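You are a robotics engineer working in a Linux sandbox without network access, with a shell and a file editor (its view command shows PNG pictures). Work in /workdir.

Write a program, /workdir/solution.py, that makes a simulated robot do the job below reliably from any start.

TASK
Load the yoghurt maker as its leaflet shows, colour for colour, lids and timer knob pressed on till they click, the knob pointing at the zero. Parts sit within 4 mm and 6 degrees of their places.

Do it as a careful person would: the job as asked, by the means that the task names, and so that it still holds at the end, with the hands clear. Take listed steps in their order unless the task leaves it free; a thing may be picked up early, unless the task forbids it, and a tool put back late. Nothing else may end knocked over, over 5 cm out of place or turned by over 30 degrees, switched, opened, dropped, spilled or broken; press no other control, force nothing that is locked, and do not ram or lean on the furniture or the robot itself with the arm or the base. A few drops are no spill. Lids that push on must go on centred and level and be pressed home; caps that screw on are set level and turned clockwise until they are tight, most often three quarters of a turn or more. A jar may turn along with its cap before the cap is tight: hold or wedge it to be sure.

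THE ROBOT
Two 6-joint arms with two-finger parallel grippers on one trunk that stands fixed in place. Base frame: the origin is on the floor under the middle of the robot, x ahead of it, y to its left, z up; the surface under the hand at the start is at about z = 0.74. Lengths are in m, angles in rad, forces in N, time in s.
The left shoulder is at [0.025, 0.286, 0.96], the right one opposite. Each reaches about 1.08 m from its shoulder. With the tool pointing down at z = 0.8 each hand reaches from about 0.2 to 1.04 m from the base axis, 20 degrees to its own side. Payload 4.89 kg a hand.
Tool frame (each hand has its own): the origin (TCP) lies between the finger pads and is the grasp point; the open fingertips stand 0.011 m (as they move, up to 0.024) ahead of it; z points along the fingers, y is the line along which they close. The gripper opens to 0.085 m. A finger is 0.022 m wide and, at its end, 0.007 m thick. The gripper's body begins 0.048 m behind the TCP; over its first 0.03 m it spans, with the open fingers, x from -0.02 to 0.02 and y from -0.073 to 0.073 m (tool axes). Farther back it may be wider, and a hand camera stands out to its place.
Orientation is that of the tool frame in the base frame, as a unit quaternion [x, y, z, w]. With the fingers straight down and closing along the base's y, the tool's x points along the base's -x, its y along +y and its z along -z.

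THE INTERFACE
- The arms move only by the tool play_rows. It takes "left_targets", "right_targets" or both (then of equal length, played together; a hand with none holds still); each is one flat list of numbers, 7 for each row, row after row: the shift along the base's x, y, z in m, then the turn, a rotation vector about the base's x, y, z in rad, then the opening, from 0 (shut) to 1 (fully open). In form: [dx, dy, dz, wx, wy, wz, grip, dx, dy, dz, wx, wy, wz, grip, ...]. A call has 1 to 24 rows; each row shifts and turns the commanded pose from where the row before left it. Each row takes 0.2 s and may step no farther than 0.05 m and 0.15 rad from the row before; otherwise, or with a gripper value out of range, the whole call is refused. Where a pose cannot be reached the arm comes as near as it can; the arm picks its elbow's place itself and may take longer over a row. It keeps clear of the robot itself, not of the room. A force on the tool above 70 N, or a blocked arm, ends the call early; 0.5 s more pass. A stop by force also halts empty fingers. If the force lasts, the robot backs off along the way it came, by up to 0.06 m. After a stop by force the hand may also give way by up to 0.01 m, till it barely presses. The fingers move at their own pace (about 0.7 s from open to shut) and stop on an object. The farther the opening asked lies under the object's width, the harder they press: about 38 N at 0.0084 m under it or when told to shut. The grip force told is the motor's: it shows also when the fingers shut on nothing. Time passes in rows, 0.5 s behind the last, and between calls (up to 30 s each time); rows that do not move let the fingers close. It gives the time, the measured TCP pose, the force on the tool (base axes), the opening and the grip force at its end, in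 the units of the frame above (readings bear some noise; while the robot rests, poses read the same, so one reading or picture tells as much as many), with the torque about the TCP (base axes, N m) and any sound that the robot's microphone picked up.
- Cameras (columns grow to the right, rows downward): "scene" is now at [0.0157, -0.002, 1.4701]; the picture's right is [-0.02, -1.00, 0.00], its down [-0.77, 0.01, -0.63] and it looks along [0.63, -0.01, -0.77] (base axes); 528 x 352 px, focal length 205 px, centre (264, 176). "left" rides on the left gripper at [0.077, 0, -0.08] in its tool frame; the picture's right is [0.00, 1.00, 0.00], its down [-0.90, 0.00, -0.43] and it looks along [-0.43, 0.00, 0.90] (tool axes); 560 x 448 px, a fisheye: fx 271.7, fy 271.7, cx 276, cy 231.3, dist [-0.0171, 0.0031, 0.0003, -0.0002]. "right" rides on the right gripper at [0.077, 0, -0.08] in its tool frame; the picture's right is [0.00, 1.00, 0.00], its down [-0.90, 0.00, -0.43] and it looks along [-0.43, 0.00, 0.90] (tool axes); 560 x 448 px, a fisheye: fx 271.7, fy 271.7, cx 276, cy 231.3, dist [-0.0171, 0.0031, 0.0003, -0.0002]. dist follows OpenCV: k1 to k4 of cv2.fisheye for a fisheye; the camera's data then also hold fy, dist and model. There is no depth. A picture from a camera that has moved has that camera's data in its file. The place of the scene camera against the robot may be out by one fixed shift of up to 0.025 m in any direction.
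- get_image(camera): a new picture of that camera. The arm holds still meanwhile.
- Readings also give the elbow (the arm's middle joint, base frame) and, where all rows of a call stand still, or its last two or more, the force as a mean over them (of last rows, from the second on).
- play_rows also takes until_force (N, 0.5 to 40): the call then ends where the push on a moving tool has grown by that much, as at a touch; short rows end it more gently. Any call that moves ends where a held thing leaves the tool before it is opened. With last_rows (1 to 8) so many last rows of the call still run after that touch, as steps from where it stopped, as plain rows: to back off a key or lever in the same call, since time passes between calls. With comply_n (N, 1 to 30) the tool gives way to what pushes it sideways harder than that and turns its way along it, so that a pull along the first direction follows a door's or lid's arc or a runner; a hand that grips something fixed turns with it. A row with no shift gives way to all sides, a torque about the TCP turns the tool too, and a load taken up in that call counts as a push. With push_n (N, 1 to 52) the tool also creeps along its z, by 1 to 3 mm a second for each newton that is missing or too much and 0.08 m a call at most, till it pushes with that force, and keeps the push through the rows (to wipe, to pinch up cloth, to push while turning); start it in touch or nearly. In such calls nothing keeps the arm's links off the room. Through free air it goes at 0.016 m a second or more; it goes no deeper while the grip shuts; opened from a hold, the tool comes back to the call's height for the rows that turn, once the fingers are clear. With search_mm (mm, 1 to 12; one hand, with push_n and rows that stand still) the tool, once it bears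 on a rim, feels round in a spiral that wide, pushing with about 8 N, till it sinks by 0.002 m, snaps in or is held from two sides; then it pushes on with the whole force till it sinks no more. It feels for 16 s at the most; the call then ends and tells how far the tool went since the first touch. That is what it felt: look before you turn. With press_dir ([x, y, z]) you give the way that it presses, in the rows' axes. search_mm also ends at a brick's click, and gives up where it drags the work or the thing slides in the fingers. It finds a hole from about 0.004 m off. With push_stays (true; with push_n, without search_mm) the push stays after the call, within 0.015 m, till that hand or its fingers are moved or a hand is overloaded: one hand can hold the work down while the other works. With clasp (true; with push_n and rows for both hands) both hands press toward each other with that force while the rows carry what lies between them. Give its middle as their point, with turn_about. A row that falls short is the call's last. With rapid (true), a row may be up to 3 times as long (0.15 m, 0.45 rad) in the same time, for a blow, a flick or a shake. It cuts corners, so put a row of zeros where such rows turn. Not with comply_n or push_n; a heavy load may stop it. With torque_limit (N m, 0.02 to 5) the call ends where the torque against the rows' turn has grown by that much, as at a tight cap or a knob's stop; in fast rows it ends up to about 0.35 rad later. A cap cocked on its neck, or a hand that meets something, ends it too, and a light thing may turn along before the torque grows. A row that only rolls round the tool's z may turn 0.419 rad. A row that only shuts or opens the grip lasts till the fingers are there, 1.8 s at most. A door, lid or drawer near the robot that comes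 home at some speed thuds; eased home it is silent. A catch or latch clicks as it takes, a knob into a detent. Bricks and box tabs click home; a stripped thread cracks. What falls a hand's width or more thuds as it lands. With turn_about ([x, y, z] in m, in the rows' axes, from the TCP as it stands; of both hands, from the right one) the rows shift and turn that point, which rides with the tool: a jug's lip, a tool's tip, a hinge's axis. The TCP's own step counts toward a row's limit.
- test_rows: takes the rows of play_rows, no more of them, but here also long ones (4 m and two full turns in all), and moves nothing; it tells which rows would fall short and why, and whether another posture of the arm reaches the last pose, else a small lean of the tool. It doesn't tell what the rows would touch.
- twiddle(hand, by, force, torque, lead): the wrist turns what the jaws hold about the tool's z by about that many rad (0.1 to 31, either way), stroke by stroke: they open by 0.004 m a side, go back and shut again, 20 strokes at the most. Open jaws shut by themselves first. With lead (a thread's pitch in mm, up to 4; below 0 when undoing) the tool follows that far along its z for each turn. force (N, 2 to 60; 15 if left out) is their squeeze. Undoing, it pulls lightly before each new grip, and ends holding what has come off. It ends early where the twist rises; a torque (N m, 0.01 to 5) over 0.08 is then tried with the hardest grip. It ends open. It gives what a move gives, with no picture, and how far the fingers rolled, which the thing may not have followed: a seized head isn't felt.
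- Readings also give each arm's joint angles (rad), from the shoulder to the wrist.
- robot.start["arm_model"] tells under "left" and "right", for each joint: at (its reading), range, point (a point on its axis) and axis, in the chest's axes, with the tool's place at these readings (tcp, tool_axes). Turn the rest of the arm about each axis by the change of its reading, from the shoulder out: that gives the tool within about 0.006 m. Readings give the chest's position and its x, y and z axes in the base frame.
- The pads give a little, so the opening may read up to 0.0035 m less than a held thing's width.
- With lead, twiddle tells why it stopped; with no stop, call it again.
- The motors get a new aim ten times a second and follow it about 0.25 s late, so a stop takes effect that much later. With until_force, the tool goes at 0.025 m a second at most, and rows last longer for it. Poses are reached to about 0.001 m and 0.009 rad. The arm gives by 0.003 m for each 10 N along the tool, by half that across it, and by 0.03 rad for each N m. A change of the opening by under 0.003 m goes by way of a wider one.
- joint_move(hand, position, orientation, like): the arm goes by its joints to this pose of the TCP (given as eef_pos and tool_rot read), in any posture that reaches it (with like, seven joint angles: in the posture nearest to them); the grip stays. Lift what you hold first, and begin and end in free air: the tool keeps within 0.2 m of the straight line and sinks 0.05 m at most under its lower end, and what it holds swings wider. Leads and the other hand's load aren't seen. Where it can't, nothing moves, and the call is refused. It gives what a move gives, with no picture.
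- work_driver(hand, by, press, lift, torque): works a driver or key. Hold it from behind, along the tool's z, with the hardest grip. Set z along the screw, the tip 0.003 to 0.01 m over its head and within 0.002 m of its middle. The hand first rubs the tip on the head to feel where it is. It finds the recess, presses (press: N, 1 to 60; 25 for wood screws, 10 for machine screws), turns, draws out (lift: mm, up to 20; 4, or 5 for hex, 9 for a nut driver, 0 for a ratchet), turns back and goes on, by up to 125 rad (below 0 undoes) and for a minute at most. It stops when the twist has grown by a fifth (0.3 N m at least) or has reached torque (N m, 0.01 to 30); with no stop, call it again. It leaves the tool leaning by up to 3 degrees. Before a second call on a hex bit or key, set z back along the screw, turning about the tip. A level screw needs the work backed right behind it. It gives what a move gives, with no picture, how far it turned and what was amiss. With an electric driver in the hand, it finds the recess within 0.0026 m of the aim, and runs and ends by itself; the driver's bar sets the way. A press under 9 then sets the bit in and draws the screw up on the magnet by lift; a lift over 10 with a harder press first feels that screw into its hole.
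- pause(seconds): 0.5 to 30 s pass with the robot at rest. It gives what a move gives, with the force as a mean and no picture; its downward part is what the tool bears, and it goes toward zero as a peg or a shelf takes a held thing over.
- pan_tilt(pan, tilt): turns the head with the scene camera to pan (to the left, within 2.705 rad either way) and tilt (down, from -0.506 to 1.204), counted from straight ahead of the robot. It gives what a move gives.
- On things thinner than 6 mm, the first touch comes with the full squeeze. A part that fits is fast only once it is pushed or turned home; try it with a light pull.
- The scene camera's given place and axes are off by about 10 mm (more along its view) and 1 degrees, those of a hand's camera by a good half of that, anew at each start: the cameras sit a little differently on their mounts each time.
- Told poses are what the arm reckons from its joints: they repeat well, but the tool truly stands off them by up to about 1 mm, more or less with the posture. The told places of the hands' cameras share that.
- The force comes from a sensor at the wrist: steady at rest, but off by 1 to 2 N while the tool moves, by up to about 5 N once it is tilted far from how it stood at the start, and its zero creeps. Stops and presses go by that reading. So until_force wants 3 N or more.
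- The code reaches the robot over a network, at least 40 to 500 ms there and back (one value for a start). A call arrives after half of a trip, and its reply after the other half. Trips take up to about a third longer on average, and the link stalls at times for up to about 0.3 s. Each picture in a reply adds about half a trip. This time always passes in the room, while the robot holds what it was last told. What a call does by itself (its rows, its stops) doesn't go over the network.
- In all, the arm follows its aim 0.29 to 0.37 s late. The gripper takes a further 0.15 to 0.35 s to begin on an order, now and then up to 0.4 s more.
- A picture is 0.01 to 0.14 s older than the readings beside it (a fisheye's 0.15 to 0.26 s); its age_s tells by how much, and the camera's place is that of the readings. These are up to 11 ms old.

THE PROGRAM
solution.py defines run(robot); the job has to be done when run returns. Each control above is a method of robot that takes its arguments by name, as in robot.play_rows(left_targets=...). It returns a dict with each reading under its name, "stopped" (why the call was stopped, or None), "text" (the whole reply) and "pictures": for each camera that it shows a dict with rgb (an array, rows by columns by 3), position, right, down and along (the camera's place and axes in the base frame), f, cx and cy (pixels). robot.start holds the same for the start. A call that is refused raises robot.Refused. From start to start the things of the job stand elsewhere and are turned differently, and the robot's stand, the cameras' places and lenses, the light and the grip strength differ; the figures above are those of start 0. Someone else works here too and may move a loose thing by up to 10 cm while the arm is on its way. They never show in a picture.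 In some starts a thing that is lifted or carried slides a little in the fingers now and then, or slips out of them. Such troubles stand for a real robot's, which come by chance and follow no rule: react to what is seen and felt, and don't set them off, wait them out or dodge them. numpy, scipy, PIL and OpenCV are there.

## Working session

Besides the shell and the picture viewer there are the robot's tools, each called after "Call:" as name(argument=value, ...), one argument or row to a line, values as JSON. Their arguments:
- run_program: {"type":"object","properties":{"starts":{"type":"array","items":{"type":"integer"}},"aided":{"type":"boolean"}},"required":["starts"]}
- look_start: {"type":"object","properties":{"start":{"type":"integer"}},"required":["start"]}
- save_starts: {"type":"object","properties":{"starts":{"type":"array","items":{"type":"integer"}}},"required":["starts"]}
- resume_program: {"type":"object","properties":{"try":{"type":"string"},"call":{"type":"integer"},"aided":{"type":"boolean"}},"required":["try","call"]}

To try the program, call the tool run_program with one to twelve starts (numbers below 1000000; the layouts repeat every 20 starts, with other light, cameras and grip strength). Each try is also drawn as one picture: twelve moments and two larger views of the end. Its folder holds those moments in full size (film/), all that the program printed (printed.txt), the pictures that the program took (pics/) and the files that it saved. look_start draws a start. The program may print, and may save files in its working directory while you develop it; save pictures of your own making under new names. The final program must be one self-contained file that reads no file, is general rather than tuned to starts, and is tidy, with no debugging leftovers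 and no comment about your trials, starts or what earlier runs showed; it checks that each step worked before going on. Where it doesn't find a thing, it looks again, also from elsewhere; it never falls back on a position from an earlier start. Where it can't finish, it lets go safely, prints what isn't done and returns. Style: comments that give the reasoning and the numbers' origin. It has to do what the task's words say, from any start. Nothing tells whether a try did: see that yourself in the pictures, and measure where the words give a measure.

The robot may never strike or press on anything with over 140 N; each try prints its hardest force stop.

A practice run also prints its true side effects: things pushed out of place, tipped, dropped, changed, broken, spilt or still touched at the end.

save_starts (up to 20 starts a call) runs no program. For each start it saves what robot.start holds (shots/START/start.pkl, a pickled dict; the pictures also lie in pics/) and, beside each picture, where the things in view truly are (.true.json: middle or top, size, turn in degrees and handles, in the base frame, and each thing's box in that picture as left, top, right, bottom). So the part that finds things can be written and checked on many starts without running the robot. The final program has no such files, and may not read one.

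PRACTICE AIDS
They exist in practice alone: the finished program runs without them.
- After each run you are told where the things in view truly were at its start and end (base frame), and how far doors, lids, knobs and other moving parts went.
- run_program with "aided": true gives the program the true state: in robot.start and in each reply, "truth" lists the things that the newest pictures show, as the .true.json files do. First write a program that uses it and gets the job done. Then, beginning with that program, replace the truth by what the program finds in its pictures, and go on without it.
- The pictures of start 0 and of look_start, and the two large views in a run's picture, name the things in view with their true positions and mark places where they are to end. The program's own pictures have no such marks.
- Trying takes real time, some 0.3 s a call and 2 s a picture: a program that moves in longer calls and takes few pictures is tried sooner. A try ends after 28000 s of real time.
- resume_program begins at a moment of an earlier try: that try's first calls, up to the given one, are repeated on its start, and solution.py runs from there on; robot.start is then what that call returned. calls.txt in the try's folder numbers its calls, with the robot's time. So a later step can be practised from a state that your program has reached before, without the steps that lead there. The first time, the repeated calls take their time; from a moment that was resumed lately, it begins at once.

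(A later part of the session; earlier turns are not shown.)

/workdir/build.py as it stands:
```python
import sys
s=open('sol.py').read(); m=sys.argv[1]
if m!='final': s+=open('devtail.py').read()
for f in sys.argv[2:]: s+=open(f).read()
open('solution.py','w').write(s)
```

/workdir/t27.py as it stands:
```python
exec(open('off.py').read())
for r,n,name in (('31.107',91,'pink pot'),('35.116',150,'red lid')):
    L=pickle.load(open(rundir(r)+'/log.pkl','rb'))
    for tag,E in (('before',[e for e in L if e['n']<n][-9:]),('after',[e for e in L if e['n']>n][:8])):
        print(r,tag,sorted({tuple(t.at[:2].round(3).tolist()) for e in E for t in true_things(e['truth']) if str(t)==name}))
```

```bash
cd /workdir; for r in runs/036_start130 runs/036_start125; do echo $r; sed -n '/===== 12 knob/,/===== 13/p' $r/trace.txt | grep -A30 "travel/insert" | cut -c1-170 | tail -14; done; echo; sed -n '/===== 11 blue/,/===== 12/p' runs/036_start130/trace.txt | cut -c1-150 | head -22; grep -B4 -A1 RECOVER runs/036_start130/trace.txt | tail -7 | cut -c1-200
```

```text
runs/036_start130
430 t=863 l travel/insert/do rows=24 [] pos=[0.6892, -0.1109, 0.7888] F=[0.5, 1.1, 1.1] gap=0.0318 22.1 q=[ 0.5  1.   2.   1.6 -0.3]  
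431 t=868 l travel/insert/do rows=19 [] pos=[0.5775, -0.0248, 0.8698] F=[0.8, 0.8, 0.1] gap=0.0318 21.8 q=[ 0.5  1.5  2.1  1.6 -1.4]  
   # refind knob prior-true [0.7 0.6 0.2] -0.6deg est-true [ 0.7 -0.   0.4] -1.4deg tilt 0 share 0.67
   # maker change [0.1 0.4 0. ] -0.0deg est-true [0.2 0.2 0. ] 0.1deg
433 t=870 l insert/do/do rows=3 [] pos=[0.5778, -0.0242, 0.8695] F=[0.5, 0.6, 0.9] gap=0.0318 21.6 q=[ 0.5  1.5  2.1  1.6 -1.6]  
434 t=873 l seat/insert/do rows=7 [('until_force', 6)] pos=[0.5781, -0.0235, 0.8122] F=[0.3, 0.2, 1.3] gap=0.0318 21.6 q=[ 0.5  1.6  2.2  1.6 -1.6]  
435 t=875 l seat/insert/do rows=5 [('until_force', 5)] pos=[0.5783, -0.0235, 0.8018] F=[0.0, 0.3, 0.8] gap=0.0318 22.0 q=[ 0.5  1.6  2.3  1.6 -1.7]  
   # refind knob prior-true [0.4 0.2 0.4] 10.9deg est-true [0.4 0.5 1. ] -1.3deg tilt 0 share 0.56
437 t=877 l aim_pointer/seat/insert rows=3 [] pos=[0.5785, -0.0235, 0.802] F=[-0.1, 1.3, 1.1] gap=0.0318 22.1 q=[ 0.5  1.6  2.2  1.6 -1.4]  
   # refind knob prior-true [0.6 0.6 1.2] -0.7deg est-true [0.5 0.4 0.9] -0.7deg tilt 0 share 0.61
439 t=879 l seat/insert/do rows=5 [('until_force', 5)] pos=[0.5779, -0.023, 0.7972] F=[0.9, 1.1, 1.7] gap=0.0318 22.0 q=[ 0.5  1.6  2.3  1.6 -1.4] stopped in row 4 (left 
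440 t=881 l grip/release/insert rows=1 [] pos=[0.5778, -0.024, 0.7978] F=[0.7, 1.0, 1.5] gap=0.04 0.0 q=[ 0.5  1.6  2.3  1.6 -1.4]  
441 t=883 l release/insert/do rows=6 [] pos=[0.5779, -0.0242, 0.8903] F=[0.4, 0.8, 0.9] gap=0.04 0.1 q=[ 0.5  1.5  2.1  1.6 -1.4]  
   # ===== 13 hood
runs/036_start125
319 t=631 r travel/insert/do rows=24 [] pos=[0.7133, -0.2351, 0.7874] F=[-0.5, -0.2, 0.1] gap=0.032 27.9 q=[0.1 1.6 2.3 1.6 0.5]  
320 t=636 r travel/insert/do rows=21 [] pos=[0.5781, -0.1666, 0.8696] F=[-0.4, -1.2, -0.1] gap=0.032 27.7 q=[0.2 1.9 2.2 1.6 2.2]  
   # refind knob prior-true [ 0.2 -0.3 -0.2] 0.0deg est-true [ 0.6 -0.   0.8] 0.0deg tilt 0 share 0.62
   # maker change [ 0.2 -0.2  0. ] -0.0deg est-true [ 0.6 -0.3  0. ] -0.1deg
322 t=638 r insert/do/do rows=3 [] pos=[0.5781, -0.1666, 0.8694] F=[-1.0, -0.4, 0.4] gap=0.032 27.9 q=[0.2 1.9 2.2 1.6 1.9]  
323 t=642 r seat/insert/do rows=7 [('until_force', 6)] pos=[0.5779, -0.1671, 0.8108] F=[-0.6, -0.2, 0.3] gap=0.032 27.8 q=[0.2 1.9 2.4 1.6 1.9]  
324 t=644 r seat/insert/do rows=5 [('until_force', 5)] pos=[0.578, -0.1657, 0.8054] F=[-0.9, -0.3, -0.8] gap=0.032 27.7 q=[0.2 1.9 2.4 1.6 1.9] stopped in row 5 (right ha
   # refind knob prior-true [0.3 1.  0.6] -14.1deg est-true [0.2 1.  0.6] 0.3deg tilt 0 share 0.72
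326 t=646 r aim_pointer/seat/insert rows=4 [] pos=[0.5781, -0.1657, 0.8057] F=[-0.6, -1.4, -0.3] gap=0.032 28.0 q=[0.2 1.9 2.4 1.6 2.2]  
   # refind knob prior-true [0.5 0.9 0.9] 0.1deg est-true [0.4 0.7 0.8] -0.4deg tilt 0 share 0.57
328 t=648 r seat/insert/do rows=7 [('until_force', 5)] pos=[0.578, -0.1654, 0.7961] F=[-0.2, 3.2, -1.3] gap=0.032 27.7 q=[0.2 1.9 2.4 1.6 2.2] stopped in row 6 (right han
329 t=650 r grip/release/insert rows=1 [] pos=[0.578, -0.1653, 0.796] F=[-0.8, -0.3, 0.1] gap=0.04 0.1 q=[0.2 1.9 2.4 1.6 2.2]  
330 t=652 r release/insert/do rows=6 [] pos=[0.578, -0.1663, 0.8908] F=[-0.3, -0.2, 0.6] gap=0.04 0.1 q=[0.2 1.9 2.2 1.6 2.2]  
   # ===== 13 hood

   # ===== 11 blue lid
384 t=757 r travel/use/pick rows=24 [] pos=[0.4445, -0.3272, 1.0379] F=[-0.3, 0.6, -0.9] gap=0.0599 0.1 q=[-0.1  2.1  1.8  1.6  0.4]  
385 t=760 r travel/use/pick rows=12 [] pos=[0.379, -0.4992, 1.1017] F=[-0.3, 0.3, -0.6] gap=0.0599 0.0 q=[-0.7  2.   1.6  1.6 -0.7]  
386 t=762 l grip/pick/shift rows=1 [] pos=[0.3783, 0.4992, 1.0997] F=[0.4, 0.2, 0.4] gap=0.0659 0.1 q=[-0.7  2.   1.6  1.6 -0.7]  
388 t=768 l travel/pick/shift rows=24 [] pos=[0.7616, 0.2801, 0.9754] F=[0.6, 0.1, 0.3] gap=0.0659 0.1 q=[ 0.1  1.3  1.9  1.9 -1.6]  
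389 t=772 l travel/pick/shift rows=18 [] pos=[1.0288, 0.1282, 0.8887] F=[-0.4, -0.7, -1.1] gap=0.0659 0.0 q=[ 0.2  0.3  2.2  1.8 -2.7]  
   # refind blue lid prior-true [-0.4  0.3  0. ] est-true [-0.1 -0.6  0. ] tilt 0 share 1.00
391 t=774 l pick/shift/bring_near rows=2 [] pos=[1.0298, 0.1262, 0.8892] F=[-0.1, -0.5, -0.9] gap=0.0659 0.0 q=[ 0.2  0.3  2.2  1.8 -2.7]  
392 t=780 l pick/shift/bring_near rows=14 [('until_force', 6)] pos=[1.0302, 0.1262, 0.767] F=[0.0, -0.4, -0.6] gap=0.0659 0.0 q=[ 0.2  0.3  2.3  1.8 -
   # refind blue lid prior-true [-0.1 -0.6  0. ] est-true [-0.  -0.5  0. ] tilt 0 share 0.98
394 t=782 l grip/close_on/pick rows=1 [] pos=[1.0301, 0.126, 0.7675] F=[0.1, -0.7, -0.2] gap=0.0522 21.0 q=[ 0.2  0.3  2.3  1.8 -2.7]  
395 t=784 l pick/shift/bring_near rows=3 [] pos=[1.0293, 0.1262, 0.7832] F=[0.0, -0.5, -1.9] gap=0.0522 22.0 q=[ 0.2  0.3  2.3  1.8 -2.7]  
397 t=789 l travel/set_down/shift rows=20 [] pos=[0.8069, -0.0221, 0.7901] F=[-0.2, -0.2, -1.5] gap=0.0522 21.9 q=[ 0.5  1.2  2.7  2.  -2.5]  
398 t=792 l set_down/shift/bring_near rows=11 [('until_force', 4)] pos=[0.8071, -0.0222, 0.7675] F=[-0.4, -0.2, -0.5] gap=0.0522 21.6 q=[ 0.5  1.2  2.
399 t=793 l grip/release/set_down rows=1 [] pos=[0.8063, -0.0222, 0.7676] F=[-0.2, -0.6, -0.9] gap=0.0607 0.1 q=[ 0.5  1.2  2.7  2.  -2.5]  
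400 t=796 l release/set_down/shift rows=8 [] pos=[0.8057, -0.0219, 0.8901] F=[-0.7, 0.3, -1.0] gap=0.0607 0.1 q=[ 0.5  1.2  2.5  2.  -2.5]  
401 t=798 l grip/pick/do rows=1 [] pos=[0.8057, -0.0219, 0.89] F=[-1.1, 0.1, -1.2] gap=0.0655 0.0 q=[ 0.5  1.2  2.5  2.  -2.5]  
403 t=804 l travel/pick/do rows=24 [] pos=[0.5771, 0.1169, 0.8901] F=[0.1, 0.5, 0.5] gap=0.0655 0.1 q=[ 0.3  1.8  2.2  1.6 -1.5]  
404 t=809 l travel/pick/do rows=24 [] pos=[0.764, 0.0103, 0.8901] F=[0.2, 0.4, 0.8] gap=0.0655 0.0 q=[0.4 1.  1.8 1.6 0. ]  
405 t=811 l travel/pick/do rows=5 [] pos=[0.8155, -0.0184, 0.8898] F=[-0.3, 0.8, 0.7] gap=0.0655 0.0 q=[0.4 0.6 1.7 1.6 0. ]  
   # refind blue lid prior-true [1.  0.2 0. ] est-true [-0.2 -0.1  0. ] tilt 0 share 0.96
407 t=813 l pick/do/do rows=2 [] pos=[0.8144, -0.0194, 0.8897] F=[0.3, 1.0, 1.0] gap=0.0655 0.0 q=[0.4 0.6 1.7 1.6 0. ]  
--
136 t=260 r travel/pick/do rows=3 [] pos=[0.326, 0.2068, 0.8909] F=[0.6, -0.2, -0.4] gap=0.0644 0.0 q=[1.  1.5 2.1 1.6 0. ]  
   # refind pink pot prior-true [ 0.2 -0.3  0. ] est-true [0.4 0.3 0. ] tilt 0 share 0.98
138 t=262 r pick/do/do rows=2 [] pos=[0.3281, 0.2056, 0.8911] F=[0.4, -0.3, -0.7] gap=0.0644 0.1 q=[1.  1.5 2.1 1.6 0. ]  
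139 t=266 r pick/do/do rows=11 [('until_force', 6)] pos=[0.3286, 0.2063, 0.8239] F=[-0.1, 0.2, 0.1] gap=0.0644 0.3 q=[1.  1.6 2.2 1.6 0. ] stopped in row 8 (right hand): the force on the tool changed 
   # RECOVER
140 t=267 r grip/let_go/take_stock rows=1 [] pos=[0.3275, 0.2065, 0.8239] F=[0.2, 0.0, -0.5] gap=0.0725 0.0 q=[1.  1.6 2.2 1.6 0. ]  
```

```bash
cd /workdir; sed -i "s/for r,n,name in .*/for r,n,name in (('36.130',139,'pink pot'),):/" t27.py; python3 t27.py; python3 build.py final; awk 'length>120' solution.py | wc -l; python3 -m pyflakes solution.py 2>&1 | head; diff sol_v4.py sol.py
```

```text
36.130 before [(0.327, 0.206), (0.586, 0.305)]
36.130 after [(0.364, 0.158), (0.586, 0.305)]
0
python3.13: No module named pyflakes
78a79,83
> def slope(x, y, half_width):
>     """Blocks that follow, in steps of 0.04, a leaflet that leans back from its foot at x, y by half its height."""
>     return [(x, y + 0.5 + rise / 2, half_width, 0.5, 0, rise + 0.04) for rise in np.arange(0, 0.25, 0.04)]
> 
> 
128,133c133,139
< # Room to keep out of, in the maker's frame: leaflets lean against the wall behind the parts (steps of 0.04 follow
< # their slope), and the table to the right of the parts belongs to another job.
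< BACKDROP = Kind('leaflets', np.zeros((0, 7)),
<                 [(x, 0.9 + 0.5 * rise, half, 0.585, 0, rise + 0.04)
<                  for x, half in ((0, 0.245), (0.8, 0.4)) for rise in np.arange(0, 0.25, 0.04)]
<                 + [(1.0, 0, 0.45, 0.5, 0, 0.06)])
---
> # The leaflet is known by its foot, whose middle is its origin, and by the lower part of its sides.
> LEAFLET = Kind('leaflet',
>                np.array([[x, 0, 0, 0, -1, 0, ALWAYS] for x in np.linspace(-0.2, 0.2, 14)]
>                         + [[k * 0.21, z / 2, z, k, 0, 0, ALWAYS] for k in (-1, 1) for z in np.linspace(0.01, 0.08, 8)]),
>                slope(0, -0.005, 0.215))
> # In the maker's frame, the table to the right of the parts belongs to another job, which has a leaflet of its own.
> BACKDROP = Kind('other job', np.zeros((0, 7)), [(1.0, 0, 0.45, 0.5, 0, 0.06), *slope(0.8, 0.315, 0.4)])
516c522
< ROLL = 2.98  # the last joint turns 3.05 either way, by the arm's model; the rest is margin
---
> ROLL, ROLL_STOP = 2.98, 3.03  # the last joint's planned and utmost turn; by the arm's model it ends at 3.05
796c802
<         self.maker = self.backdrop = None
---
>         self.maker = self.backdrop = self.leaflet = None
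806c812
<         return [self.maker, self.backdrop, *map(self.place_of, self.done),
---
>         return [self.maker, self.backdrop, *filter(None, [self.leaflet]), *map(self.place_of, self.done),
866c872
<         """Find the maker and all parts that are still to go in."""
---
>         """Find all that is on the table; a part that is missing is also sought lying down."""
873c879
<             if not self.missing():
---
>             if self.leaflet and not self.missing():
888c894
<         """Find the maker, which may have been moved by 0.1, and the parts that stand on the table."""
---
>         """Find the leaflet, the maker, which may have been moved by 0.1, and the parts that stand on the table."""
889a896,898
>         behind = self.backdrop.point(0, 0.36, 0)  # the strip between the parts and the wall
>         for _, leaflet in search(views, LEAFLET, behind, 0.14, around(self.backdrop.yaw, 4, 2), 0.004, 0.35)[:1]:
>             self.leaflet = leaflet
1108c1117
<         pose = arm.delivering(target, yaw, lean)
---
>         pose = arm.unwound(arm.delivering(target, yaw, lean))
1114c1123
<         target = self.place_of(step)
---
>         target, yaw = self.place_of(step), pose.yaw
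1118c1127
<         pose = arm.delivering(target, yaw, lean)
---
>         pose = arm.delivering(target, arm.within_roll(replace(pose, yaw=yaw), ROLL_STOP).yaw, lean)
1140a1150,1153
>         if step.kind is KNOB:  # it turns freely on its shaft till it clicks, in the last 2 mm
>             arm.follow([pose.raised(0.005)], stride=0.003, until_force=SEATING)
>             self.aim_pointer(arm, self.place_of(step))
>             pose = arm.pose.at_height(pose.at[2])
1152a1166,1176
> 
>     def aim_pointer(self, arm, target):
>         """Turn the held knob to the zero, as it may have twisted in the fingers since the last look."""
>         for _ in range(4):
>             seen = self.refind(arm.look(), arm.carried(), 0.007, (0, 0.004))
>             error = wrap(target.yaw - seen.yaw)
>             if abs(error) < KNOB_TOLERANCE / 2.5 or arm.clicked:
>                 return
>             arm.hold(seen)
>             arm.move(arm.within_roll(arm.delivering(seen, arm.pose.yaw + error, 0.0), ROLL_STOP))
>         raise Trouble('the knob cannot be turned to the zero')
```

Call:
run_program(
  starts=[200,201,202,203,204,205,206,207,208,209],
)

```text
start 200: the program ran to its end; ended at 773 s after 406 calls; force stops 0; side effects: none; picture: runs/037_start200/film.png
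truly, at the start (base frame, m): pink yoghurt pot middle [0.357, 0.005, 0.773], turned 143.0 degrees; brown yoghurt pot middle [0.423, -0.043, 0.773], turned -8.0 degrees; white yoghurt pot middle [0.411, 0.093, 0.773], turned -43.0 degrees; pink yoghurt pot middle [0.621, 0.136, 0.773], turned 67.0 degrees; brown yoghurt pot middle [0.689, 0.213, 0.773], turned 54.0 degrees; white yoghurt pot middle [0.51, 0.088, 0.773], turned 42.0 degrees; clear hood middle [0.793, 0.046, 0.79], turned 133.0 degrees; red pot lid middle [0.852, -0.133, 0.747], turned -34.0 degrees; brown pot lid middle [0.825, -0.311, 0.747], turned 44.0 degrees; blue pot lid middle [0.696, -0.313, 0.747], turned 33.0 degrees; red pot lid middle [0.846, -0.41, 0.747], turned -180.0 degrees; brown pot lid middle [0.784, -0.214, 0.747], turned 141.0 degrees; blue pot lid middle [0.924, -0.189, 0.747], turned 80.0 degrees; timer knob middle [1.024, -0.056, 0.749], turned -150.0 degrees; yoghurt maker middle [0.636, -0.1, 0.761], turned -45.0 degrees; yoghurt maker leaflet middle [0.921, 0.221, 0.873], turned -45.0 degrees
truly, at the end (base frame, m): pink yoghurt pot middle [0.579, -0.055, 0.793], turned -74.0 degrees; brown yoghurt pot middle [0.681, -0.055, 0.793], turned -22.0 degrees; white yoghurt pot middle [0.732, -0.106, 0.793], turned -108.0 degrees; pink yoghurt pot middle [0.629, -0.004, 0.793], turned 138.0 degrees; brown yoghurt pot middle [0.629, -0.105, 0.793], turned -51.0 degrees; white yoghurt pot middle [0.681, -0.158, 0.793], turned -83.0 degrees; clear hood middle [0.654, -0.081, 0.81], turned 135.0 degrees; red pot lid middle [0.579, -0.055, 0.823], turned -169.0 degrees; brown pot lid middle [0.629, -0.105, 0.823], turned -46.0 degrees; blue pot lid middle [0.732, -0.106,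 0.823], turned 13.0 degrees; red pot lid middle [0.629, -0.004, 0.823], turned -61.0 degrees; brown pot lid middle [0.681, -0.055, 0.823], turned 136.0 degrees; blue pot lid middle [0.681, -0.158, 0.823], turned -15.0 degrees; timer knob middle [0.613, -0.2, 0.78], turned -45.0 degrees
truly, parts that move: pizza box lid flap turns from 90 (shut) to 0 (open) degrees: 0 at the start, 0 to 0 on the way, 0 at the end; pizza box left lid wing turns from 90 (shut) to 0 (open) degrees: 0 at the start, 0 to 0 on the way, 0 at the end; pizza box right lid wing turns from 90 (shut) to 0 (open) degrees: 0 at the start, 0 to 0 on the way, 0 at the end
Trouble on the way to putting in the pink pot: the pink pot is not where it should be.
The yoghurt maker is loaded.

start 201: the program ran to its end; ended at 836 s after 444 calls; force stops 0; side effects: none; picture: runs/037_start201/film.png
truly, at the start (base frame, m): pink yoghurt pot middle [0.395, 0.238, 0.773], turned -44.0 degrees; brown yoghurt pot middle [0.424, 0.088, 0.773], turned 152.0 degrees; white yoghurt pot middle [0.527, 0.312, 0.773], turned 157.0 degrees; pink yoghurt pot middle [0.665, 0.344, 0.773], turned -42.0 degrees; brown yoghurt pot middle [0.566, 0.236, 0.773], turned 120.0 degrees; white yoghurt pot middle [0.478, 0.185, 0.773], turned 38.0 degrees; clear hood middle [0.794, 0.202, 0.79], turned -50.0 degrees; red pot lid middle [0.846, -0.016, 0.747], turned -144.0 degrees; brown pot lid middle [0.906, -0.087, 0.747], turned -35.0 degrees; blue pot lid middle [0.72, -0.195, 0.747], turned -148.0 degrees; red pot lid middle [0.86, -0.177, 0.747], turned 119.0 degrees; brown pot lid middle [0.792, -0.089, 0.747], turned 134.0 degrees; blue pot lid middle [1.041, -0.067, 0.747],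 turned -162.0 degrees; timer knob middle [0.903, 0.075, 0.749], turned 22.0 degrees; yoghurt maker leaflet middle [0.951, 0.357, 0.873], turned -45.0 degrees; yoghurt maker middle [0.636, 0.042, 0.761], turned -45.0 degrees
truly, at the end (base frame, m): pink yoghurt pot middle [0.578, 0.085, 0.793], turned 86.0 degrees; brown yoghurt pot middle [0.681, 0.086, 0.793], turned 172.0 degrees; white yoghurt pot middle [0.681, -0.016, 0.793], turned 17.0 degrees; pink yoghurt pot middle [0.629, 0.137, 0.793], turned 63.0 degrees; brown yoghurt pot middle [0.629, 0.036, 0.793], turned -34.0 degrees; white yoghurt pot middle [0.731, 0.035, 0.793], turned 33.0 degrees; clear hood middle [0.794, 0.202, 0.79], turned -50.0 degrees; red pot lid middle [0.578, 0.085, 0.823], turned 16.0 degrees; brown pot lid middle [0.629, 0.036, 0.823], turned -135.0 degrees; blue pot lid middle [0.731, 0.035, 0.823], turned -178.0 degrees; red pot lid middle [0.629, 0.137, 0.823], turned -141.0 degrees; brown pot lid middle [0.681, 0.086, 0.823], turned 120.0 degrees; blue pot lid middle [1.072, -0.005, 0.747], turned -160.0 degrees; timer knob middle [0.903, 0.075, 0.749], turned 22.0 degrees
truly, parts that move: pizza box lid flap turns from 90 (shut) to 0 (open) degrees: 0 at the start, 0 to 0 on the way, 0 at the end; pizza box left lid wing turns from 90 (shut) to 0 (open) degrees: 0 at the start, 0 to 0 on the way, 0 at the end; pizza box lid turns from 90 (shut) to 0 (open) degrees: 0 at the start, 0 to 0 on the way, 0 at the end; pizza box right lid wing turns from 90 (shut) to 0 (open) degrees: 0 at the start, 0 to 0 on the way, 0 at the end
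Trouble on the way to putting in the blue lid: the blue lid is not where it should be.
Trouble on the way to putting in the blue lid: the blue lid cannot be shifted.
Trouble on the way to putting in the blue lid: the blue lid cannot be shifted.
Trouble on the way to putting in the blue lid: the blue lid cannot be shifted.
Trouble on the way to putting in the blue lid: the blue lid cannot be shifted.
Not done: the blue lid could not be put in; still out: blue lid, knob, hood.

start 202: the program ran to its end; ended at 785 s after 435 calls; force stops 0; side effects: none; picture: runs/037_start202/film.png
truly, at the start (base frame, m): pink yoghurt pot middle [0.342, 0.025, 0.773], turned 133.0 degrees; brown yoghurt pot middle [0.379, -0.062, 0.773], turned 78.0 degrees; white yoghurt pot middle [0.441, 0.107, 0.773], turned 157.0 degrees; pink yoghurt pot middle [0.523, 0.18, 0.773], turned -124.0 degrees; brown yoghurt pot middle [0.654, 0.258, 0.773], turned 128.0 degrees; white yoghurt pot middle [0.464, -0.004, 0.773], turned 164.0 degrees; clear hood middle [0.768, 0.085, 0.79], turned -53.0 degrees; red pot lid middle [0.931, -0.134, 0.747], turned 130.0 degrees; brown pot lid middle [0.847, -0.345, 0.747], turned -171.0 degrees; blue pot lid middle [0.718, -0.32, 0.747], turned 13.0 degrees; red pot lid middle [0.785, -0.407, 0.747], turned 126.0 degrees; brown pot lid middle [0.833, -0.207, 0.747], turned -170.0 degrees; blue pot lid middle [0.976, -0.237, 0.747], turned -157.0 degrees; timer knob middle [0.861, -0.069, 0.749], turned 2.0 degrees; yoghurt maker middle [0.636, -0.1, 0.761], turned -45.0 degrees; pizza box lid flap middle [0.96, -0.372, 0.741], turned to 0.0 degrees (shut 90.0, open 0.0)
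truly, at the end (base frame, m): pink yoghurt pot middle [0.629, -0.005, 0.793], turned -81.0 degrees; brown yoghurt pot middle [0.68, -0.056, 0.793], turned 118.0 degrees; white yoghurt pot middle [0.731, -0.106, 0.793], turned 162.0 degrees; pink yoghurt pot middle [0.577, -0.055, 0.793], turned 21.0 degrees; brown yoghurt pot middle [0.629, -0.106, 0.793], turned 38.0 degrees; white yoghurt pot middle [0.68, -0.157, 0.793], turned 108.0 degrees; clear hood middle [0.655, -0.08, 0.81], turned -45.0 degrees; red pot lid middle [0.577, -0.055, 0.823], turned -49.0 degrees; brown pot lid middle [0.68, -0.056, 0.823], turned -169.0 degrees; blue pot lid middle [0.731, -0.106, 0.823], turned -2.0 degrees; red pot lid middle [0.629, -0.005, 0.823], turned -114.0 degrees; brown pot lid middle [0.629, -0.106, 0.823], turned 96.0 degrees; blue pot lid middle [0.68, -0.157, 0.823], turned 108.0 degrees; timer knob middle [0.613, -0.2, 0.78], turned -45.0 degrees
truly, parts that move: pizza box lid flap turns from 90 (shut) to 0 (open) degrees: 0 at the start, 0 to 0 on the way, 0 at the end; pizza box left lid wing turns from 90 (shut) to 0 (open) degrees: 0 at the start, 0 to 0 on the way, 0 at the end; pizza box right lid wing turns from 90 (shut) to 0 (open) degrees: 0 at the start, 0 to 0 on the way, 0 at the end; pizza box lid turns from 90 (shut) to 0 (open) degrees: 0 at the start, 0 to 0 on the way, 0 at the end
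Trouble on the way to putting in the knob: the right hand was stopped: stopped in row 17 (right hand): the held thing left the tool; the commanded pose is now the measured one.
The yoghurt maker is loaded.

start 203: the program ran to its end; ended at 700 s after 371 calls; force stops 0; side effects: none; picture: runs/037_start203/film.png
truly, at the start (base frame, m): pink yoghurt pot middle [0.349, 0.163, 0.773], turned 154.0 degrees; brown yoghurt pot middle [0.4, 0.086, 0.773], turned -89.0 degrees; white yoghurt pot middle [0.476, 0.257, 0.773], turned 140.0 degrees; pink yoghurt pot middle [0.54, 0.329, 0.773], turned -120.0 degrees; brown yoghurt pot middle [0.611, 0.256, 0.773], turned -28.0 degrees; white yoghurt pot middle [0.508, 0.154, 0.773], turned 138.0 degrees; clear hood middle [0.769, 0.156, 0.79], turned 142.0 degrees; red pot lid middle [0.848, -0.012, 0.747], turned -52.0 degrees; brown pot lid middle [0.842, -0.202, 0.747], turned -164.0 degrees; blue pot lid middle [0.633, -0.201, 0.747], turned 138.0 degrees; red pot lid middle [0.789, -0.278, 0.747], turned -126.0 degrees; brown pot lid middle [0.695, -0.16, 0.747], turned 130.0 degrees; blue pot lid middle [0.879, -0.106, 0.747], turned -107.0 degrees; timer knob middle [0.915, 0.029, 0.749], turned 69.0 degrees; yoghurt maker leaflet middle [0.914, 0.31, 0.873], turned -44.0 degrees; pizza box lid flap middle [0.925, -0.266, 0.741], turned to 0.0 degrees (shut 90.0, open 0.0)
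truly, at the end (base frame, m): pink yoghurt pot middle [0.543, 0.051, 0.793], turned -72.0 degrees; brown yoghurt pot middle [0.593, 0.001, 0.793], turned 136.0 degrees; white yoghurt pot middle [0.645, -0.051, 0.793], turned 0.0 degrees; pink yoghurt pot middle [0.594, 0.102, 0.793], turned -14.0 degrees; brown yoghurt pot middle [0.645, 0.051, 0.793], turned -28.0 degrees; white yoghurt pot middle [0.695, -0.001, 0.793], turned 133.0 degrees; clear hood middle [0.619, 0.025, 0.81], turned 135.0 degrees; red pot lid middle [0.543, 0.051, 0.823], turned 152.0 degrees; brown pot lid middle [0.645, 0.051, 0.823], turned -169.0 degrees; blue pot lid middle [0.645, -0.051, 0.823], turned 62.0 degrees; red pot lid middle [0.594, 0.102, 0.823], turned -16.0 degrees; brown pot lid middle [0.593, 0.001, 0.823], turned 30.0 degrees; blue pot lid middle [0.695, -0.001, 0.823], turned -137.0 degrees; timer knob middle [0.577, -0.094, 0.78], turned -45.0 degrees
truly, parts that move: pizza box lid flap turns from 90 (shut) to 0 (open) degrees: 0 at the start, 0 to 0 on the way, 0 at the end; pizza box left lid wing turns from 90 (shut) to 0 (open) degrees: 0 at the start, 0 to 0 on the way, 0 at the end; pizza box right lid wing turns from 90 (shut) to 0 (open) degrees: 0 at the start, 0 to 0 on the way, 0 at the end; pizza box lid turns from 90 (shut) to 0 (open) degrees: 0 at the start, 0 to 0 on the way, 0 at the end
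The yoghurt maker is loaded.

start 204: the program ran to its end; ended at 750 s after 393 calls; force stops 0; side effects: none; picture: runs/037_start204/film.png
truly, at the start (base frame, m): pink yoghurt pot middle [0.597, 0.226, 0.773], turned 3.0 degrees; brown yoghurt pot middle [0.442, 0.032, 0.773], turned 5.0 degrees; white yoghurt pot middle [0.344, 0.071, 0.773], turned -125.0 degrees; pink yoghurt pot middle [0.665, 0.331, 0.773], turned 22.0 degrees; brown yoghurt pot middle [0.49, 0.103, 0.773], turned 119.0 degrees; white yoghurt pot middle [0.409, 0.145, 0.773], turned -160.0 degrees; clear hood middle [0.801, 0.125, 0.79], turned 137.0 degrees; red pot lid middle [0.893, -0.219, 0.747], turned 30.0 degrees; brown pot lid middle [0.836, -0.309, 0.747], turned 159.0 degrees; blue pot lid middle [0.705, -0.253, 0.747], turned -120.0 degrees; red pot lid middle [0.769, -0.356, 0.747], turned -131.0 degrees; brown pot lid middle [0.84, -0.1, 0.747], turned 161.0 degrees; blue pot lid middle [0.953, -0.024, 0.747], turned -53.0 degrees; timer knob middle [1.003, -0.079, 0.749], turned -138.0 degrees; yoghurt maker middle [0.636, -0.029, 0.761], turned -45.0 degrees; yoghurt maker leaflet middle [0.955, 0.261, 0.873], turned -47.0 degrees
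truly, at the end (base frame, m): pink yoghurt pot middle [0.579, 0.016, 0.793], turned 147.0 degrees; brown yoghurt pot middle [0.629, -0.036, 0.793], turned -93.0 degrees; white yoghurt pot middle [0.681, -0.087, 0.793], turned 100.0 degrees; pink yoghurt pot middle [0.629, 0.066, 0.793], turned 127.0 degrees; brown yoghurt pot middle [0.68, 0.016, 0.793], turned 115.0 degrees; white yoghurt pot middle [0.731, -0.035, 0.793], turned -160.0 degrees; clear hood middle [0.654, -0.01, 0.81], turned 135.0 degrees; red pot lid middle [0.629, 0.066, 0.823], turned 135.0 degrees; brown pot lid middle [0.68, 0.016, 0.823], turned 159.0 degrees; blue pot lid middle [0.731, -0.035, 0.823], turned -145.0 degrees; red pot lid middle [0.579, 0.016, 0.823], turned 55.0 degrees; brown pot lid middle [0.629, -0.036, 0.823], turned 57.0 degrees; blue pot lid middle [0.681, -0.087, 0.823], turned -159.0 degrees; timer knob middle [0.613, -0.129, 0.78], turned -45.0 degrees
truly, parts that move: pizza box lid flap turns from 90 (shut) to 0 (open) degrees: 0 at the start, 0 to 0 on the way, 0 at the end; pizza box left lid wing turns from 90 (shut) to 0 (open) degrees: 0 at the start, 0 to 0 on the way, 0 at the end; pizza box lid turns from 90 (shut) to 0 (open) degrees: 0 at the start, 0 to 0 on the way, 0 at the end; pizza box right lid wing turns from 90 (shut) to 0 (open) degrees: 0 at the start, 0 to 0 on the way, 0 at the end
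The yoghurt maker is loaded.

start 205: the program ran to its end; ended at 648 s after 354 calls; force stops 0; side effects: none; picture: runs/037_start205/film.png
truly, at the start (base frame, m): pink yoghurt pot middle [0.536, 0.131, 0.773], turned -70.0 degrees; brown yoghurt pot middle [0.459, 0.061, 0.773], turned -69.0 degrees; white yoghurt pot middle [0.391, 0.112, 0.773], turned -119.0 degrees; pink yoghurt pot middle [0.591, 0.201, 0.773], turned 51.0 degrees; brown yoghurt pot middle [0.525, 0.255, 0.773], turned 123.0 degrees; white yoghurt pot middle [0.314, 0.038, 0.773], turned -165.0 degrees; clear hood middle [0.751, 0.09, 0.79], turned 137.0 degrees; red pot lid middle [0.779, -0.119, 0.747], turned 56.0 degrees; brown pot lid middle [0.761, -0.297, 0.747], turned 150.0 degrees; blue pot lid middle [0.662, -0.284, 0.747], turned 55.0 degrees; red pot lid middle [0.8, -0.377, 0.747], turned -33.0 degrees; brown pot lid middle [0.725, -0.198, 0.747], turned 163.0 degrees; blue pot lid middle [0.876, -0.235, 0.747], turned -1.0 degrees; timer knob middle [0.862, -0.142, 0.749], turned 167.0 degrees; yoghurt maker middle [0.6, -0.064, 0.761], turned -45.0 degrees; pizza box lid flap middle [0.925, -0.337, 0.741], turned to 0.0 degrees (shut 90.0, open 0.0)
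truly, at the end (base frame, m): pink yoghurt pot middle [0.544, -0.02, 0.793], turned 81.0 degrees; brown yoghurt pot middle [0.594, -0.07, 0.793], turned 161.0 degrees; white yoghurt pot middle [0.696, -0.071, 0.793], turned -114.0 degrees; pink yoghurt pot middle [0.594, 0.032, 0.793], turned 171.0 degrees; brown yoghurt pot middle [0.644, -0.02, 0.793], turned 122.0 degrees; white yoghurt pot middle [0.645, -0.122, 0.793], turned 60.0 degrees; clear hood middle [0.618, -0.046, 0.81], turned 135.0 degrees; red pot lid middle [0.544, -0.02, 0.823], turned 126.0 degrees; brown pot lid middle [0.644, -0.02, 0.823], turned 150.0 degrees; blue pot lid middle [0.696, -0.071, 0.823], turned 35.0 degrees; red pot lid middle [0.594, 0.032, 0.823], turned 81.0 degrees; brown pot lid middle [0.594, -0.07, 0.823], turned 69.0 degrees; blue pot lid middle [0.645, -0.122, 0.823], turned -96.0 degrees; timer knob middle [0.578, -0.165, 0.78], turned -44.0 degrees
truly, parts that move: pizza box lid flap turns from 90 (shut) to 0 (open) degrees: 0 at the start, 0 to 0 on the way, 0 at the end; pizza box left lid wing turns from 90 (shut) to 0 (open) degrees: 0 at the start, 0 to 0 on the way, 0 at the end; pizza box right lid wing turns from 90 (shut) to 0 (open) degrees: 0 at the start, 0 to 0 on the way, 0 at the end; pizza box lid turns from 90 (shut) to 0 (open) degrees: 0 at the start, 0 to 0 on the way, 0 at the end
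The yoghurt maker is loaded.

start 206: the program ran to its end; ended at 690 s after 385 calls; force stops 0; side effects: none; picture: runs/037_start206/film.png
truly, at the start (base frame, m): pink yoghurt pot middle [0.328, 0.243, 0.773], turned -33.0 degrees; brown yoghurt pot middle [0.359, 0.092, 0.773], turned -80.0 degrees; white yoghurt pot middle [0.518, 0.352, 0.773], turned -60.0 degrees; pink yoghurt pot middle [0.466, 0.216, 0.773], turned -137.0 degrees; brown yoghurt pot middle [0.412, 0.269, 0.773], turned -149.0 degrees; white yoghurt pot middle [0.434, 0.146, 0.773], turned 134.0 degrees; clear hood middle [0.716, 0.209, 0.79], turned 132.0 degrees; red pot lid middle [0.806, -0.026, 0.747], turned -56.0 degrees; brown pot lid middle [0.815, -0.141, 0.747], turned 150.0 degrees; blue pot lid middle [0.675, -0.212, 0.747], turned -172.0 degrees; red pot lid middle [0.763, -0.25, 0.747], turned -73.0 degrees; brown pot lid middle [0.69, -0.075, 0.747], turned 116.0 degrees; blue pot lid middle [0.939, -0.056, 0.747], turned 90.0 degrees; timer knob middle [0.916, 0.037, 0.749], turned 82.0 degrees; yoghurt maker leaflet middle [0.859, 0.351, 0.873], turned -45.0 degrees; yoghurt maker middle [0.565, 0.042, 0.761], turned -45.0 degrees
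truly, at the end (base frame, m): pink yoghurt pot middle [0.508, 0.086, 0.793], turned 96.0 degrees; brown yoghurt pot middle [0.609, 0.085, 0.793], turned -56.0 degrees; white yoghurt pot middle [0.66, 0.035, 0.793], turned -90.0 degrees; pink yoghurt pot middle [0.558, 0.138, 0.793], turned 43.0 degrees; brown yoghurt pot middle [0.558, 0.035, 0.793], turned 66.0 degrees; white yoghurt pot middle [0.609, -0.016, 0.793], turned -71.0 degrees; clear hood middle [0.583, 0.06, 0.81], turned 135.0 degrees; red pot lid middle [0.558, 0.138, 0.823], turned 74.0 degrees; brown pot lid middle [0.558, 0.035, 0.823], turned 50.0 degrees; blue pot lid middle [0.66, 0.035, 0.823], turned -157.0 degrees; red pot lid middle [0.508, 0.086, 0.823], turned 102.0 degrees; brown pot lid middle [0.609, 0.085, 0.823], turned 146.0 degrees; blue pot lid middle [0.609, -0.016, 0.823], turned -15.0 degrees; timer knob middle [0.542, -0.059, 0.78], turned -46.0 degrees
truly, parts that move: pizza box lid flap turns from 90 (shut) to 0 (open) degrees: 0 at the start, 0 to 0 on the way, 0 at the end; pizza box left lid wing turns from 90 (shut) to 0 (open) degrees: 0 at the start, 0 to 0 on the way, 0 at the end; pizza box right lid wing turns from 90 (shut) to 0 (open) degrees: 0 at the start, 0 to 0 on the way, 0 at the end; pizza box lid turns from 90 (shut) to 0 (open) degrees: 0 at the start, 0 to 0 on the way, 0 at the end
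The yoghurt maker is loaded.

start 207: the program ran to its end; ended at 906 s after 452 calls; force stops 0; side effects: none; picture: runs/037_start207/film.png
truly, at the start (base frame, m): pink yoghurt pot middle [0.456, 0.12, 0.773], turned -174.0 degrees; brown yoghurt pot middle [0.479, 0.01, 0.773], turned -121.0 degrees; white yoghurt pot middle [0.547, 0.195, 0.773], turned 125.0 degrees; pink yoghurt pot middle [0.552, 0.059, 0.773], turned 35.0 degrees; brown yoghurt pot middle [0.637, 0.181, 0.773], turned 42.0 degrees; white yoghurt pot middle [0.655, 0.281, 0.773], turned -144.0 degrees; clear hood middle [0.854, 0.146, 0.79], turned -52.0 degrees; red pot lid middle [0.949, -0.05, 0.747], turned -131.0 degrees; brown pot lid middle [0.905, -0.208, 0.747], turned 31.0 degrees; blue pot lid middle [0.787, -0.244, 0.747], turned 141.0 degrees; red pot lid middle [0.876, -0.329, 0.747], turned 121.0 degrees; brown pot lid middle [0.891, -0.109, 0.747], turned 148.0 degrees; blue pot lid middle [1.008, -0.102, 0.747], turned 148.0 degrees; timer knob middle [1.045, 0.034, 0.749], turned 67.0 degrees; yoghurt maker middle [0.706, -0.029, 0.761], turned -45.0 degrees; yoghurt maker leaflet middle [1.022, 0.286, 0.873], turned -45.0 degrees
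truly, at the end (base frame, m): pink yoghurt pot middle [0.649, 0.016, 0.793], turned -29.0 degrees; brown yoghurt pot middle [0.699, -0.035, 0.793], turned 114.0 degrees; white yoghurt pot middle [0.802, -0.035, 0.793], turned 115.0 degrees; pink yoghurt pot middle [0.7, 0.066, 0.793], turned 170.0 degrees; brown yoghurt pot middle [0.75, 0.015, 0.793], turned 47.0 degrees; white yoghurt pot middle [0.751, -0.087, 0.793], turned 125.0 degrees; clear hood middle [0.726, -0.01, 0.81], turned -45.0 degrees; red pot lid middle [0.649, 0.016, 0.823], turned 44.0 degrees; brown pot lid middle [0.75, 0.015, 0.823], turned 26.0 degrees; blue pot lid middle [0.802, -0.035, 0.823], turned 116.0 degrees; red pot lid middle [0.7, 0.066, 0.823], turned -125.0 degrees; brown pot lid middle [0.699, -0.035, 0.823], turned 48.0 degrees; blue pot lid middle [0.751, -0.087, 0.823], turned 47.0 degrees; timer knob middle [0.684, -0.129, 0.78], turned -44.0 degrees
truly, parts that move: pizza box lid flap turns from 90 (shut) to 0 (open) degrees: 0 at the start, 0 to 0 on the way, 0 at the end; pizza box left lid wing turns from 90 (shut) to 0 (open) degrees: 0 at the start, 0 to 0 on the way, 0 at the end; pizza box right lid wing turns from 90 (shut) to 0 (open) degrees: 0 at the start, 0 to 0 on the way, 0 at the end
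Looking again: the pictures of the maker disagree.
The yoghurt maker is loaded.

start 208: the program ran to its end; ended at 835 s after 388 calls; force stops 0; side effects: none; picture: runs/037_start208/film.png
truly, at the start (base frame, m): pink yoghurt pot middle [0.367, 0.108, 0.773], turned -171.0 degrees; brown yoghurt pot middle [0.46, 0.066, 0.773], turned 159.0 degrees; white yoghurt pot middle [0.577, 0.313, 0.773], turned -66.0 degrees; pink yoghurt pot middle [0.519, 0.223, 0.773], turned 140.0 degrees; brown yoghurt pot middle [0.619, 0.215, 0.773], turned -34.0 degrees; white yoghurt pot middle [0.542, 0.128, 0.773], turned 95.0 degrees; clear hood middle [0.764, 0.1, 0.79], turned 135.0 degrees; red pot lid middle [0.783, -0.253, 0.747], turned 143.0 degrees; brown pot lid middle [0.844, -0.18, 0.747], turned 119.0 degrees; blue pot lid middle [0.66, -0.24, 0.747], turned 132.0 degrees; red pot lid middle [0.774, -0.375, 0.747], turned 114.0 degrees; brown pot lid middle [0.728, -0.172, 0.747], turned 132.0 degrees; blue pot lid middle [0.953, -0.118, 0.747], turned 30.0 degrees; timer knob middle [0.9, 0.016, 0.749], turned 77.0 degrees; yoghurt maker middle [0.6, -0.064, 0.761], turned -45.0 degrees; yoghurt maker leaflet middle [0.951, 0.188, 0.873], turned -45.0 degrees
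truly, at the end (base frame, m): pink yoghurt pot middle [0.543, -0.019, 0.793], turned -31.0 degrees; brown yoghurt pot middle [0.644, -0.02, 0.793], turned 179.0 degrees; white yoghurt pot middle [0.696, -0.07, 0.793], turned -91.0 degrees; pink yoghurt pot middle [0.594, 0.031, 0.793], turned -99.0 degrees; brown yoghurt pot middle [0.593, -0.07, 0.793], turned -119.0 degrees; white yoghurt pot middle [0.644, -0.121, 0.793], turned -34.0 degrees; clear hood middle [0.622, -0.045, 0.81], turned 135.0 degrees; red pot lid middle [0.543, -0.019, 0.823], turned -42.0 degrees; brown pot lid middle [0.644, -0.02, 0.823], turned 109.0 degrees; blue pot lid middle [0.696, -0.07, 0.823], turned 132.0 degrees; red pot lid middle [0.594, 0.031, 0.823], turned -130.0 degrees; brown pot lid middle [0.593, -0.07, 0.823], turned 62.0 degrees; blue pot lid middle [0.644, -0.121, 0.823], turned -71.0 degrees; timer knob middle [0.578, -0.165, 0.78], turned -46.0 degrees
truly, parts that move: pizza box lid flap turns from 90 (shut) to 0 (open) degrees: 0 at the start, 0 to 0 on the way, 0 at the end; pizza box left lid wing turns from 90 (shut) to 0 (open) degrees: 0 at the start, 0 to 0 on the way, 0 at the end; pizza box right lid wing turns from 90 (shut) to 0 (open) degrees: 0 at the start, 0 to 0 on the way, 0 at the end
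The yoghurt maker is loaded.

start 209: the program ran to its end; ended at 828 s after 428 calls; force stops 0; side effects: none; picture: runs/037_start209/film.png
truly, at the start (base frame, m): pink yoghurt pot middle [0.597, 0.106, 0.773], turned 58.0 degrees; brown yoghurt pot middle [0.445, 0.015, 0.773], turned -171.0 degrees; white yoghurt pot middle [0.475, 0.115, 0.773], turned 124.0 degrees; pink yoghurt pot middle [0.642, 0.255, 0.773], turned -76.0 degrees; brown yoghurt pot middle [0.508, 0.19, 0.773], turned -30.0 degrees; white yoghurt pot middle [0.533, 0.065, 0.773], turned 143.0 degrees; clear hood middle [0.835, 0.1, 0.79], turned 135.0 degrees; red pot lid middle [0.902, -0.134, 0.747], turned -162.0 degrees; brown pot lid middle [0.938, -0.255, 0.747], turned 117.0 degrees; blue pot lid middle [0.719, -0.266, 0.747], turned 98.0 degrees; red pot lid middle [0.793, -0.322, 0.747], turned -116.0 degrees; brown pot lid middle [0.814, -0.194, 0.747], turned 167.0 degrees; blue pot lid middle [0.995, -0.073, 0.747], turned 117.0 degrees; timer knob middle [0.932, -0.016, 0.749], turned 134.0 degrees; yoghurt maker leaflet middle [0.929, 0.286, 0.873], turned -44.0 degrees; yoghurt maker middle [0.671, -0.064, 0.761], turned -45.0 degrees
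truly, at the end (base frame, m): pink yoghurt pot middle [0.615, -0.02, 0.793], turned -106.0 degrees; brown yoghurt pot middle [0.715, -0.019, 0.793], turned -141.0 degrees; white yoghurt pot middle [0.716, -0.122, 0.793], turned -6.0 degrees; pink yoghurt pot middle [0.665, 0.03, 0.793], turned 39.0 degrees; brown yoghurt pot middle [0.664, -0.07, 0.793], turned -166.0 degrees; white yoghurt pot middle [0.766, -0.071, 0.793], turned 133.0 degrees; clear hood middle [0.689, -0.046, 0.81], turned 135.0 degrees; red pot lid middle [0.615, -0.02, 0.823], turned 8.0 degrees; brown pot lid middle [0.664, -0.07, 0.823], turned 27.0 degrees; blue pot lid middle [0.766, -0.071, 0.823], turned 78.0 degrees; red pot lid middle [0.665, 0.03, 0.823], turned -1.0 degrees; brown pot lid middle [0.715, -0.019, 0.823], turned 162.0 degrees; blue pot lid middle [0.716, -0.122, 0.823], turned 16.0 degrees; timer knob middle [0.648, -0.165, 0.78], turned -45.0 degrees
truly, parts that move: pizza box lid flap turns from 90 (shut) to 0 (open) degrees: 0 at the start, 0 to 0 on the way, 0 at the end; pizza box left lid wing turns from 90 (shut) to 0 (open) degrees: 0 at the start, 0 to 0 on the way, 0 at the end; pizza box lid turns from 90 (shut) to 0 (open) degrees: 0 at the start, 0 to 0 on the way, 0 at the end; pizza box right lid wing turns from 90 (shut) to 0 (open) degrees: 0 at the start, 0 to 0 on the way, 0 at the end
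Trouble on the way to putting in the knob: the knob is not where it should be.
The yoghurt maker is loaded.
```

View /workdir/runs/037_start201/film.png

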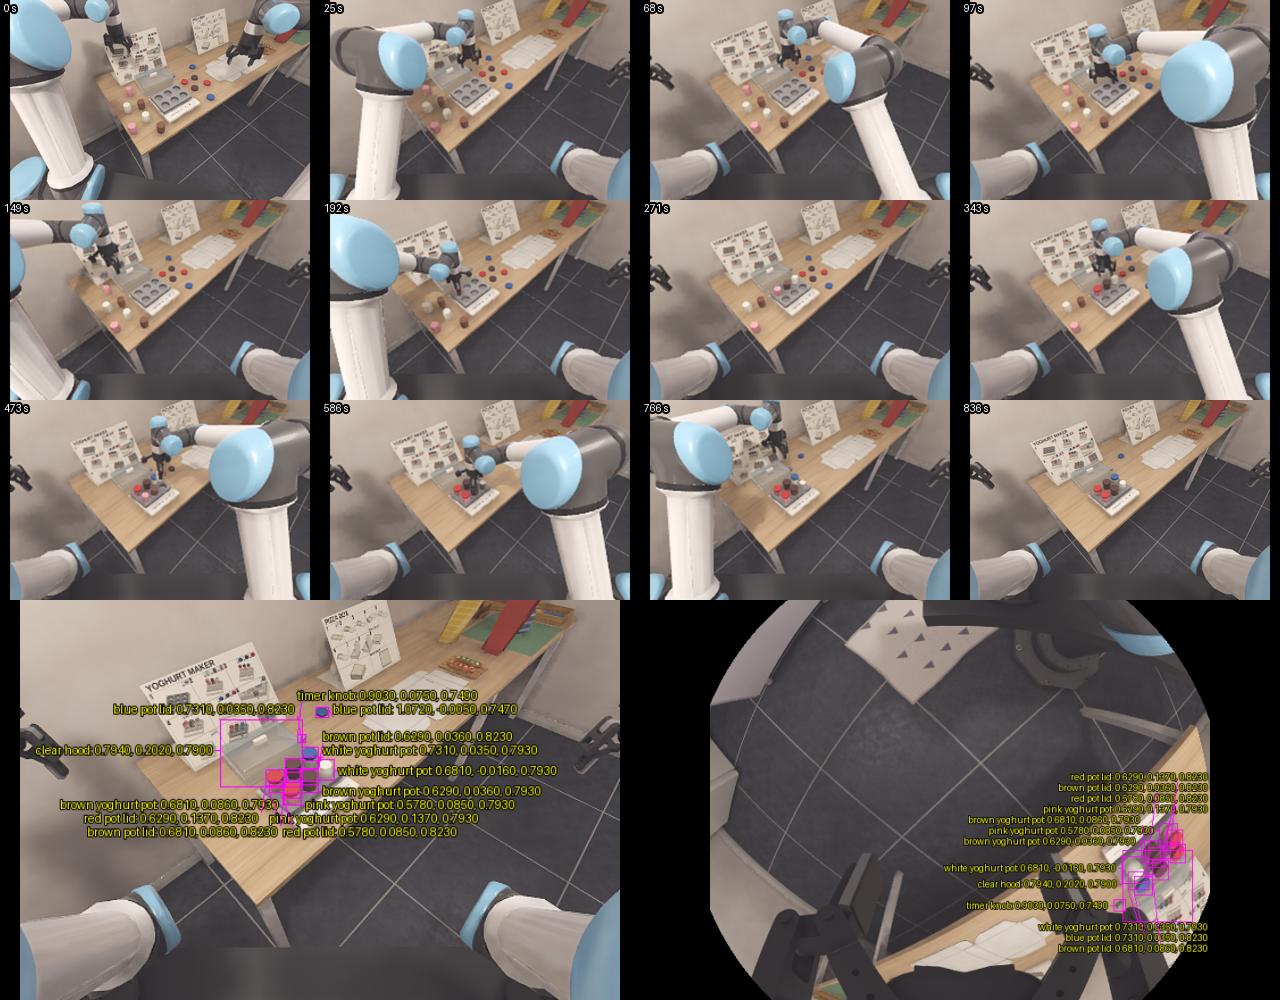

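```bash
cd /workdir; cp sol.py sol_v5.py; tail -22 runs/037_start208/calls.txt | cut -c1-220; ls runs/037_start207/pics | grep png | head -34 | tr '\n' ' '; cat runs/037_start207/pics/$(ls runs/037_start207/pics | grep left.json | sed -n 2p)
```

```text
367 788.0 s play_rows
368 788.4 s get_image
369 790.3 s play_rows
370 793.9 s play_rows
371 794.3 s get_image
372 796.3 s play_rows
373 797.9 s play_rows
374 798.6 s test_rows
375 803.3 s play_rows
376 803.6 s get_image
377 805.9 s play_rows
378 809.7 s play_rows
379 811.4 s play_rows
380 819.2 s play_rows
381 820.9 s play_rows
382 822.8 s play_rows
383 823.1 s get_image
384 824.9 s play_rows
385 826.3 s play_rows
386 826.7 s test_rows
387 832.6 s play_rows
388 835.1 s play_rows
000_left.png 000_right.png 000_scene.png 005_scene.png 010_left.png 014_left.png 017_left.png 021_left.png 025_left.png 028_left.png 032_left.png 038_scene.png 043_left.png 047_left.png 050_left.png 054_left.png 058_left.png 061_left.png 065_left.png 074_right.png 078_right.png 081_right.png 085_right.png 088_right.png 092_right.png 097_right.png 105_right.png 108_right.png 112_right.png 115_right.png 125_left.png 128_left.png 131_left.png 135_left.png {"position": [0.6905, -0.0418, 1.0618], "right": [0.6935, 0.7204, 0.0022], "down": [0.6502, -0.6273, 0.4287], "along": [0.3102, -0.2959, -0.9034], "f": 271.7, "cx": 276.0, "cy": 231.3, "fy": 271.7, "dist": [-0.0171, 0.0031, 0.0003, -0.0002], "model": "fisheye", "age_s": 0.239}
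```

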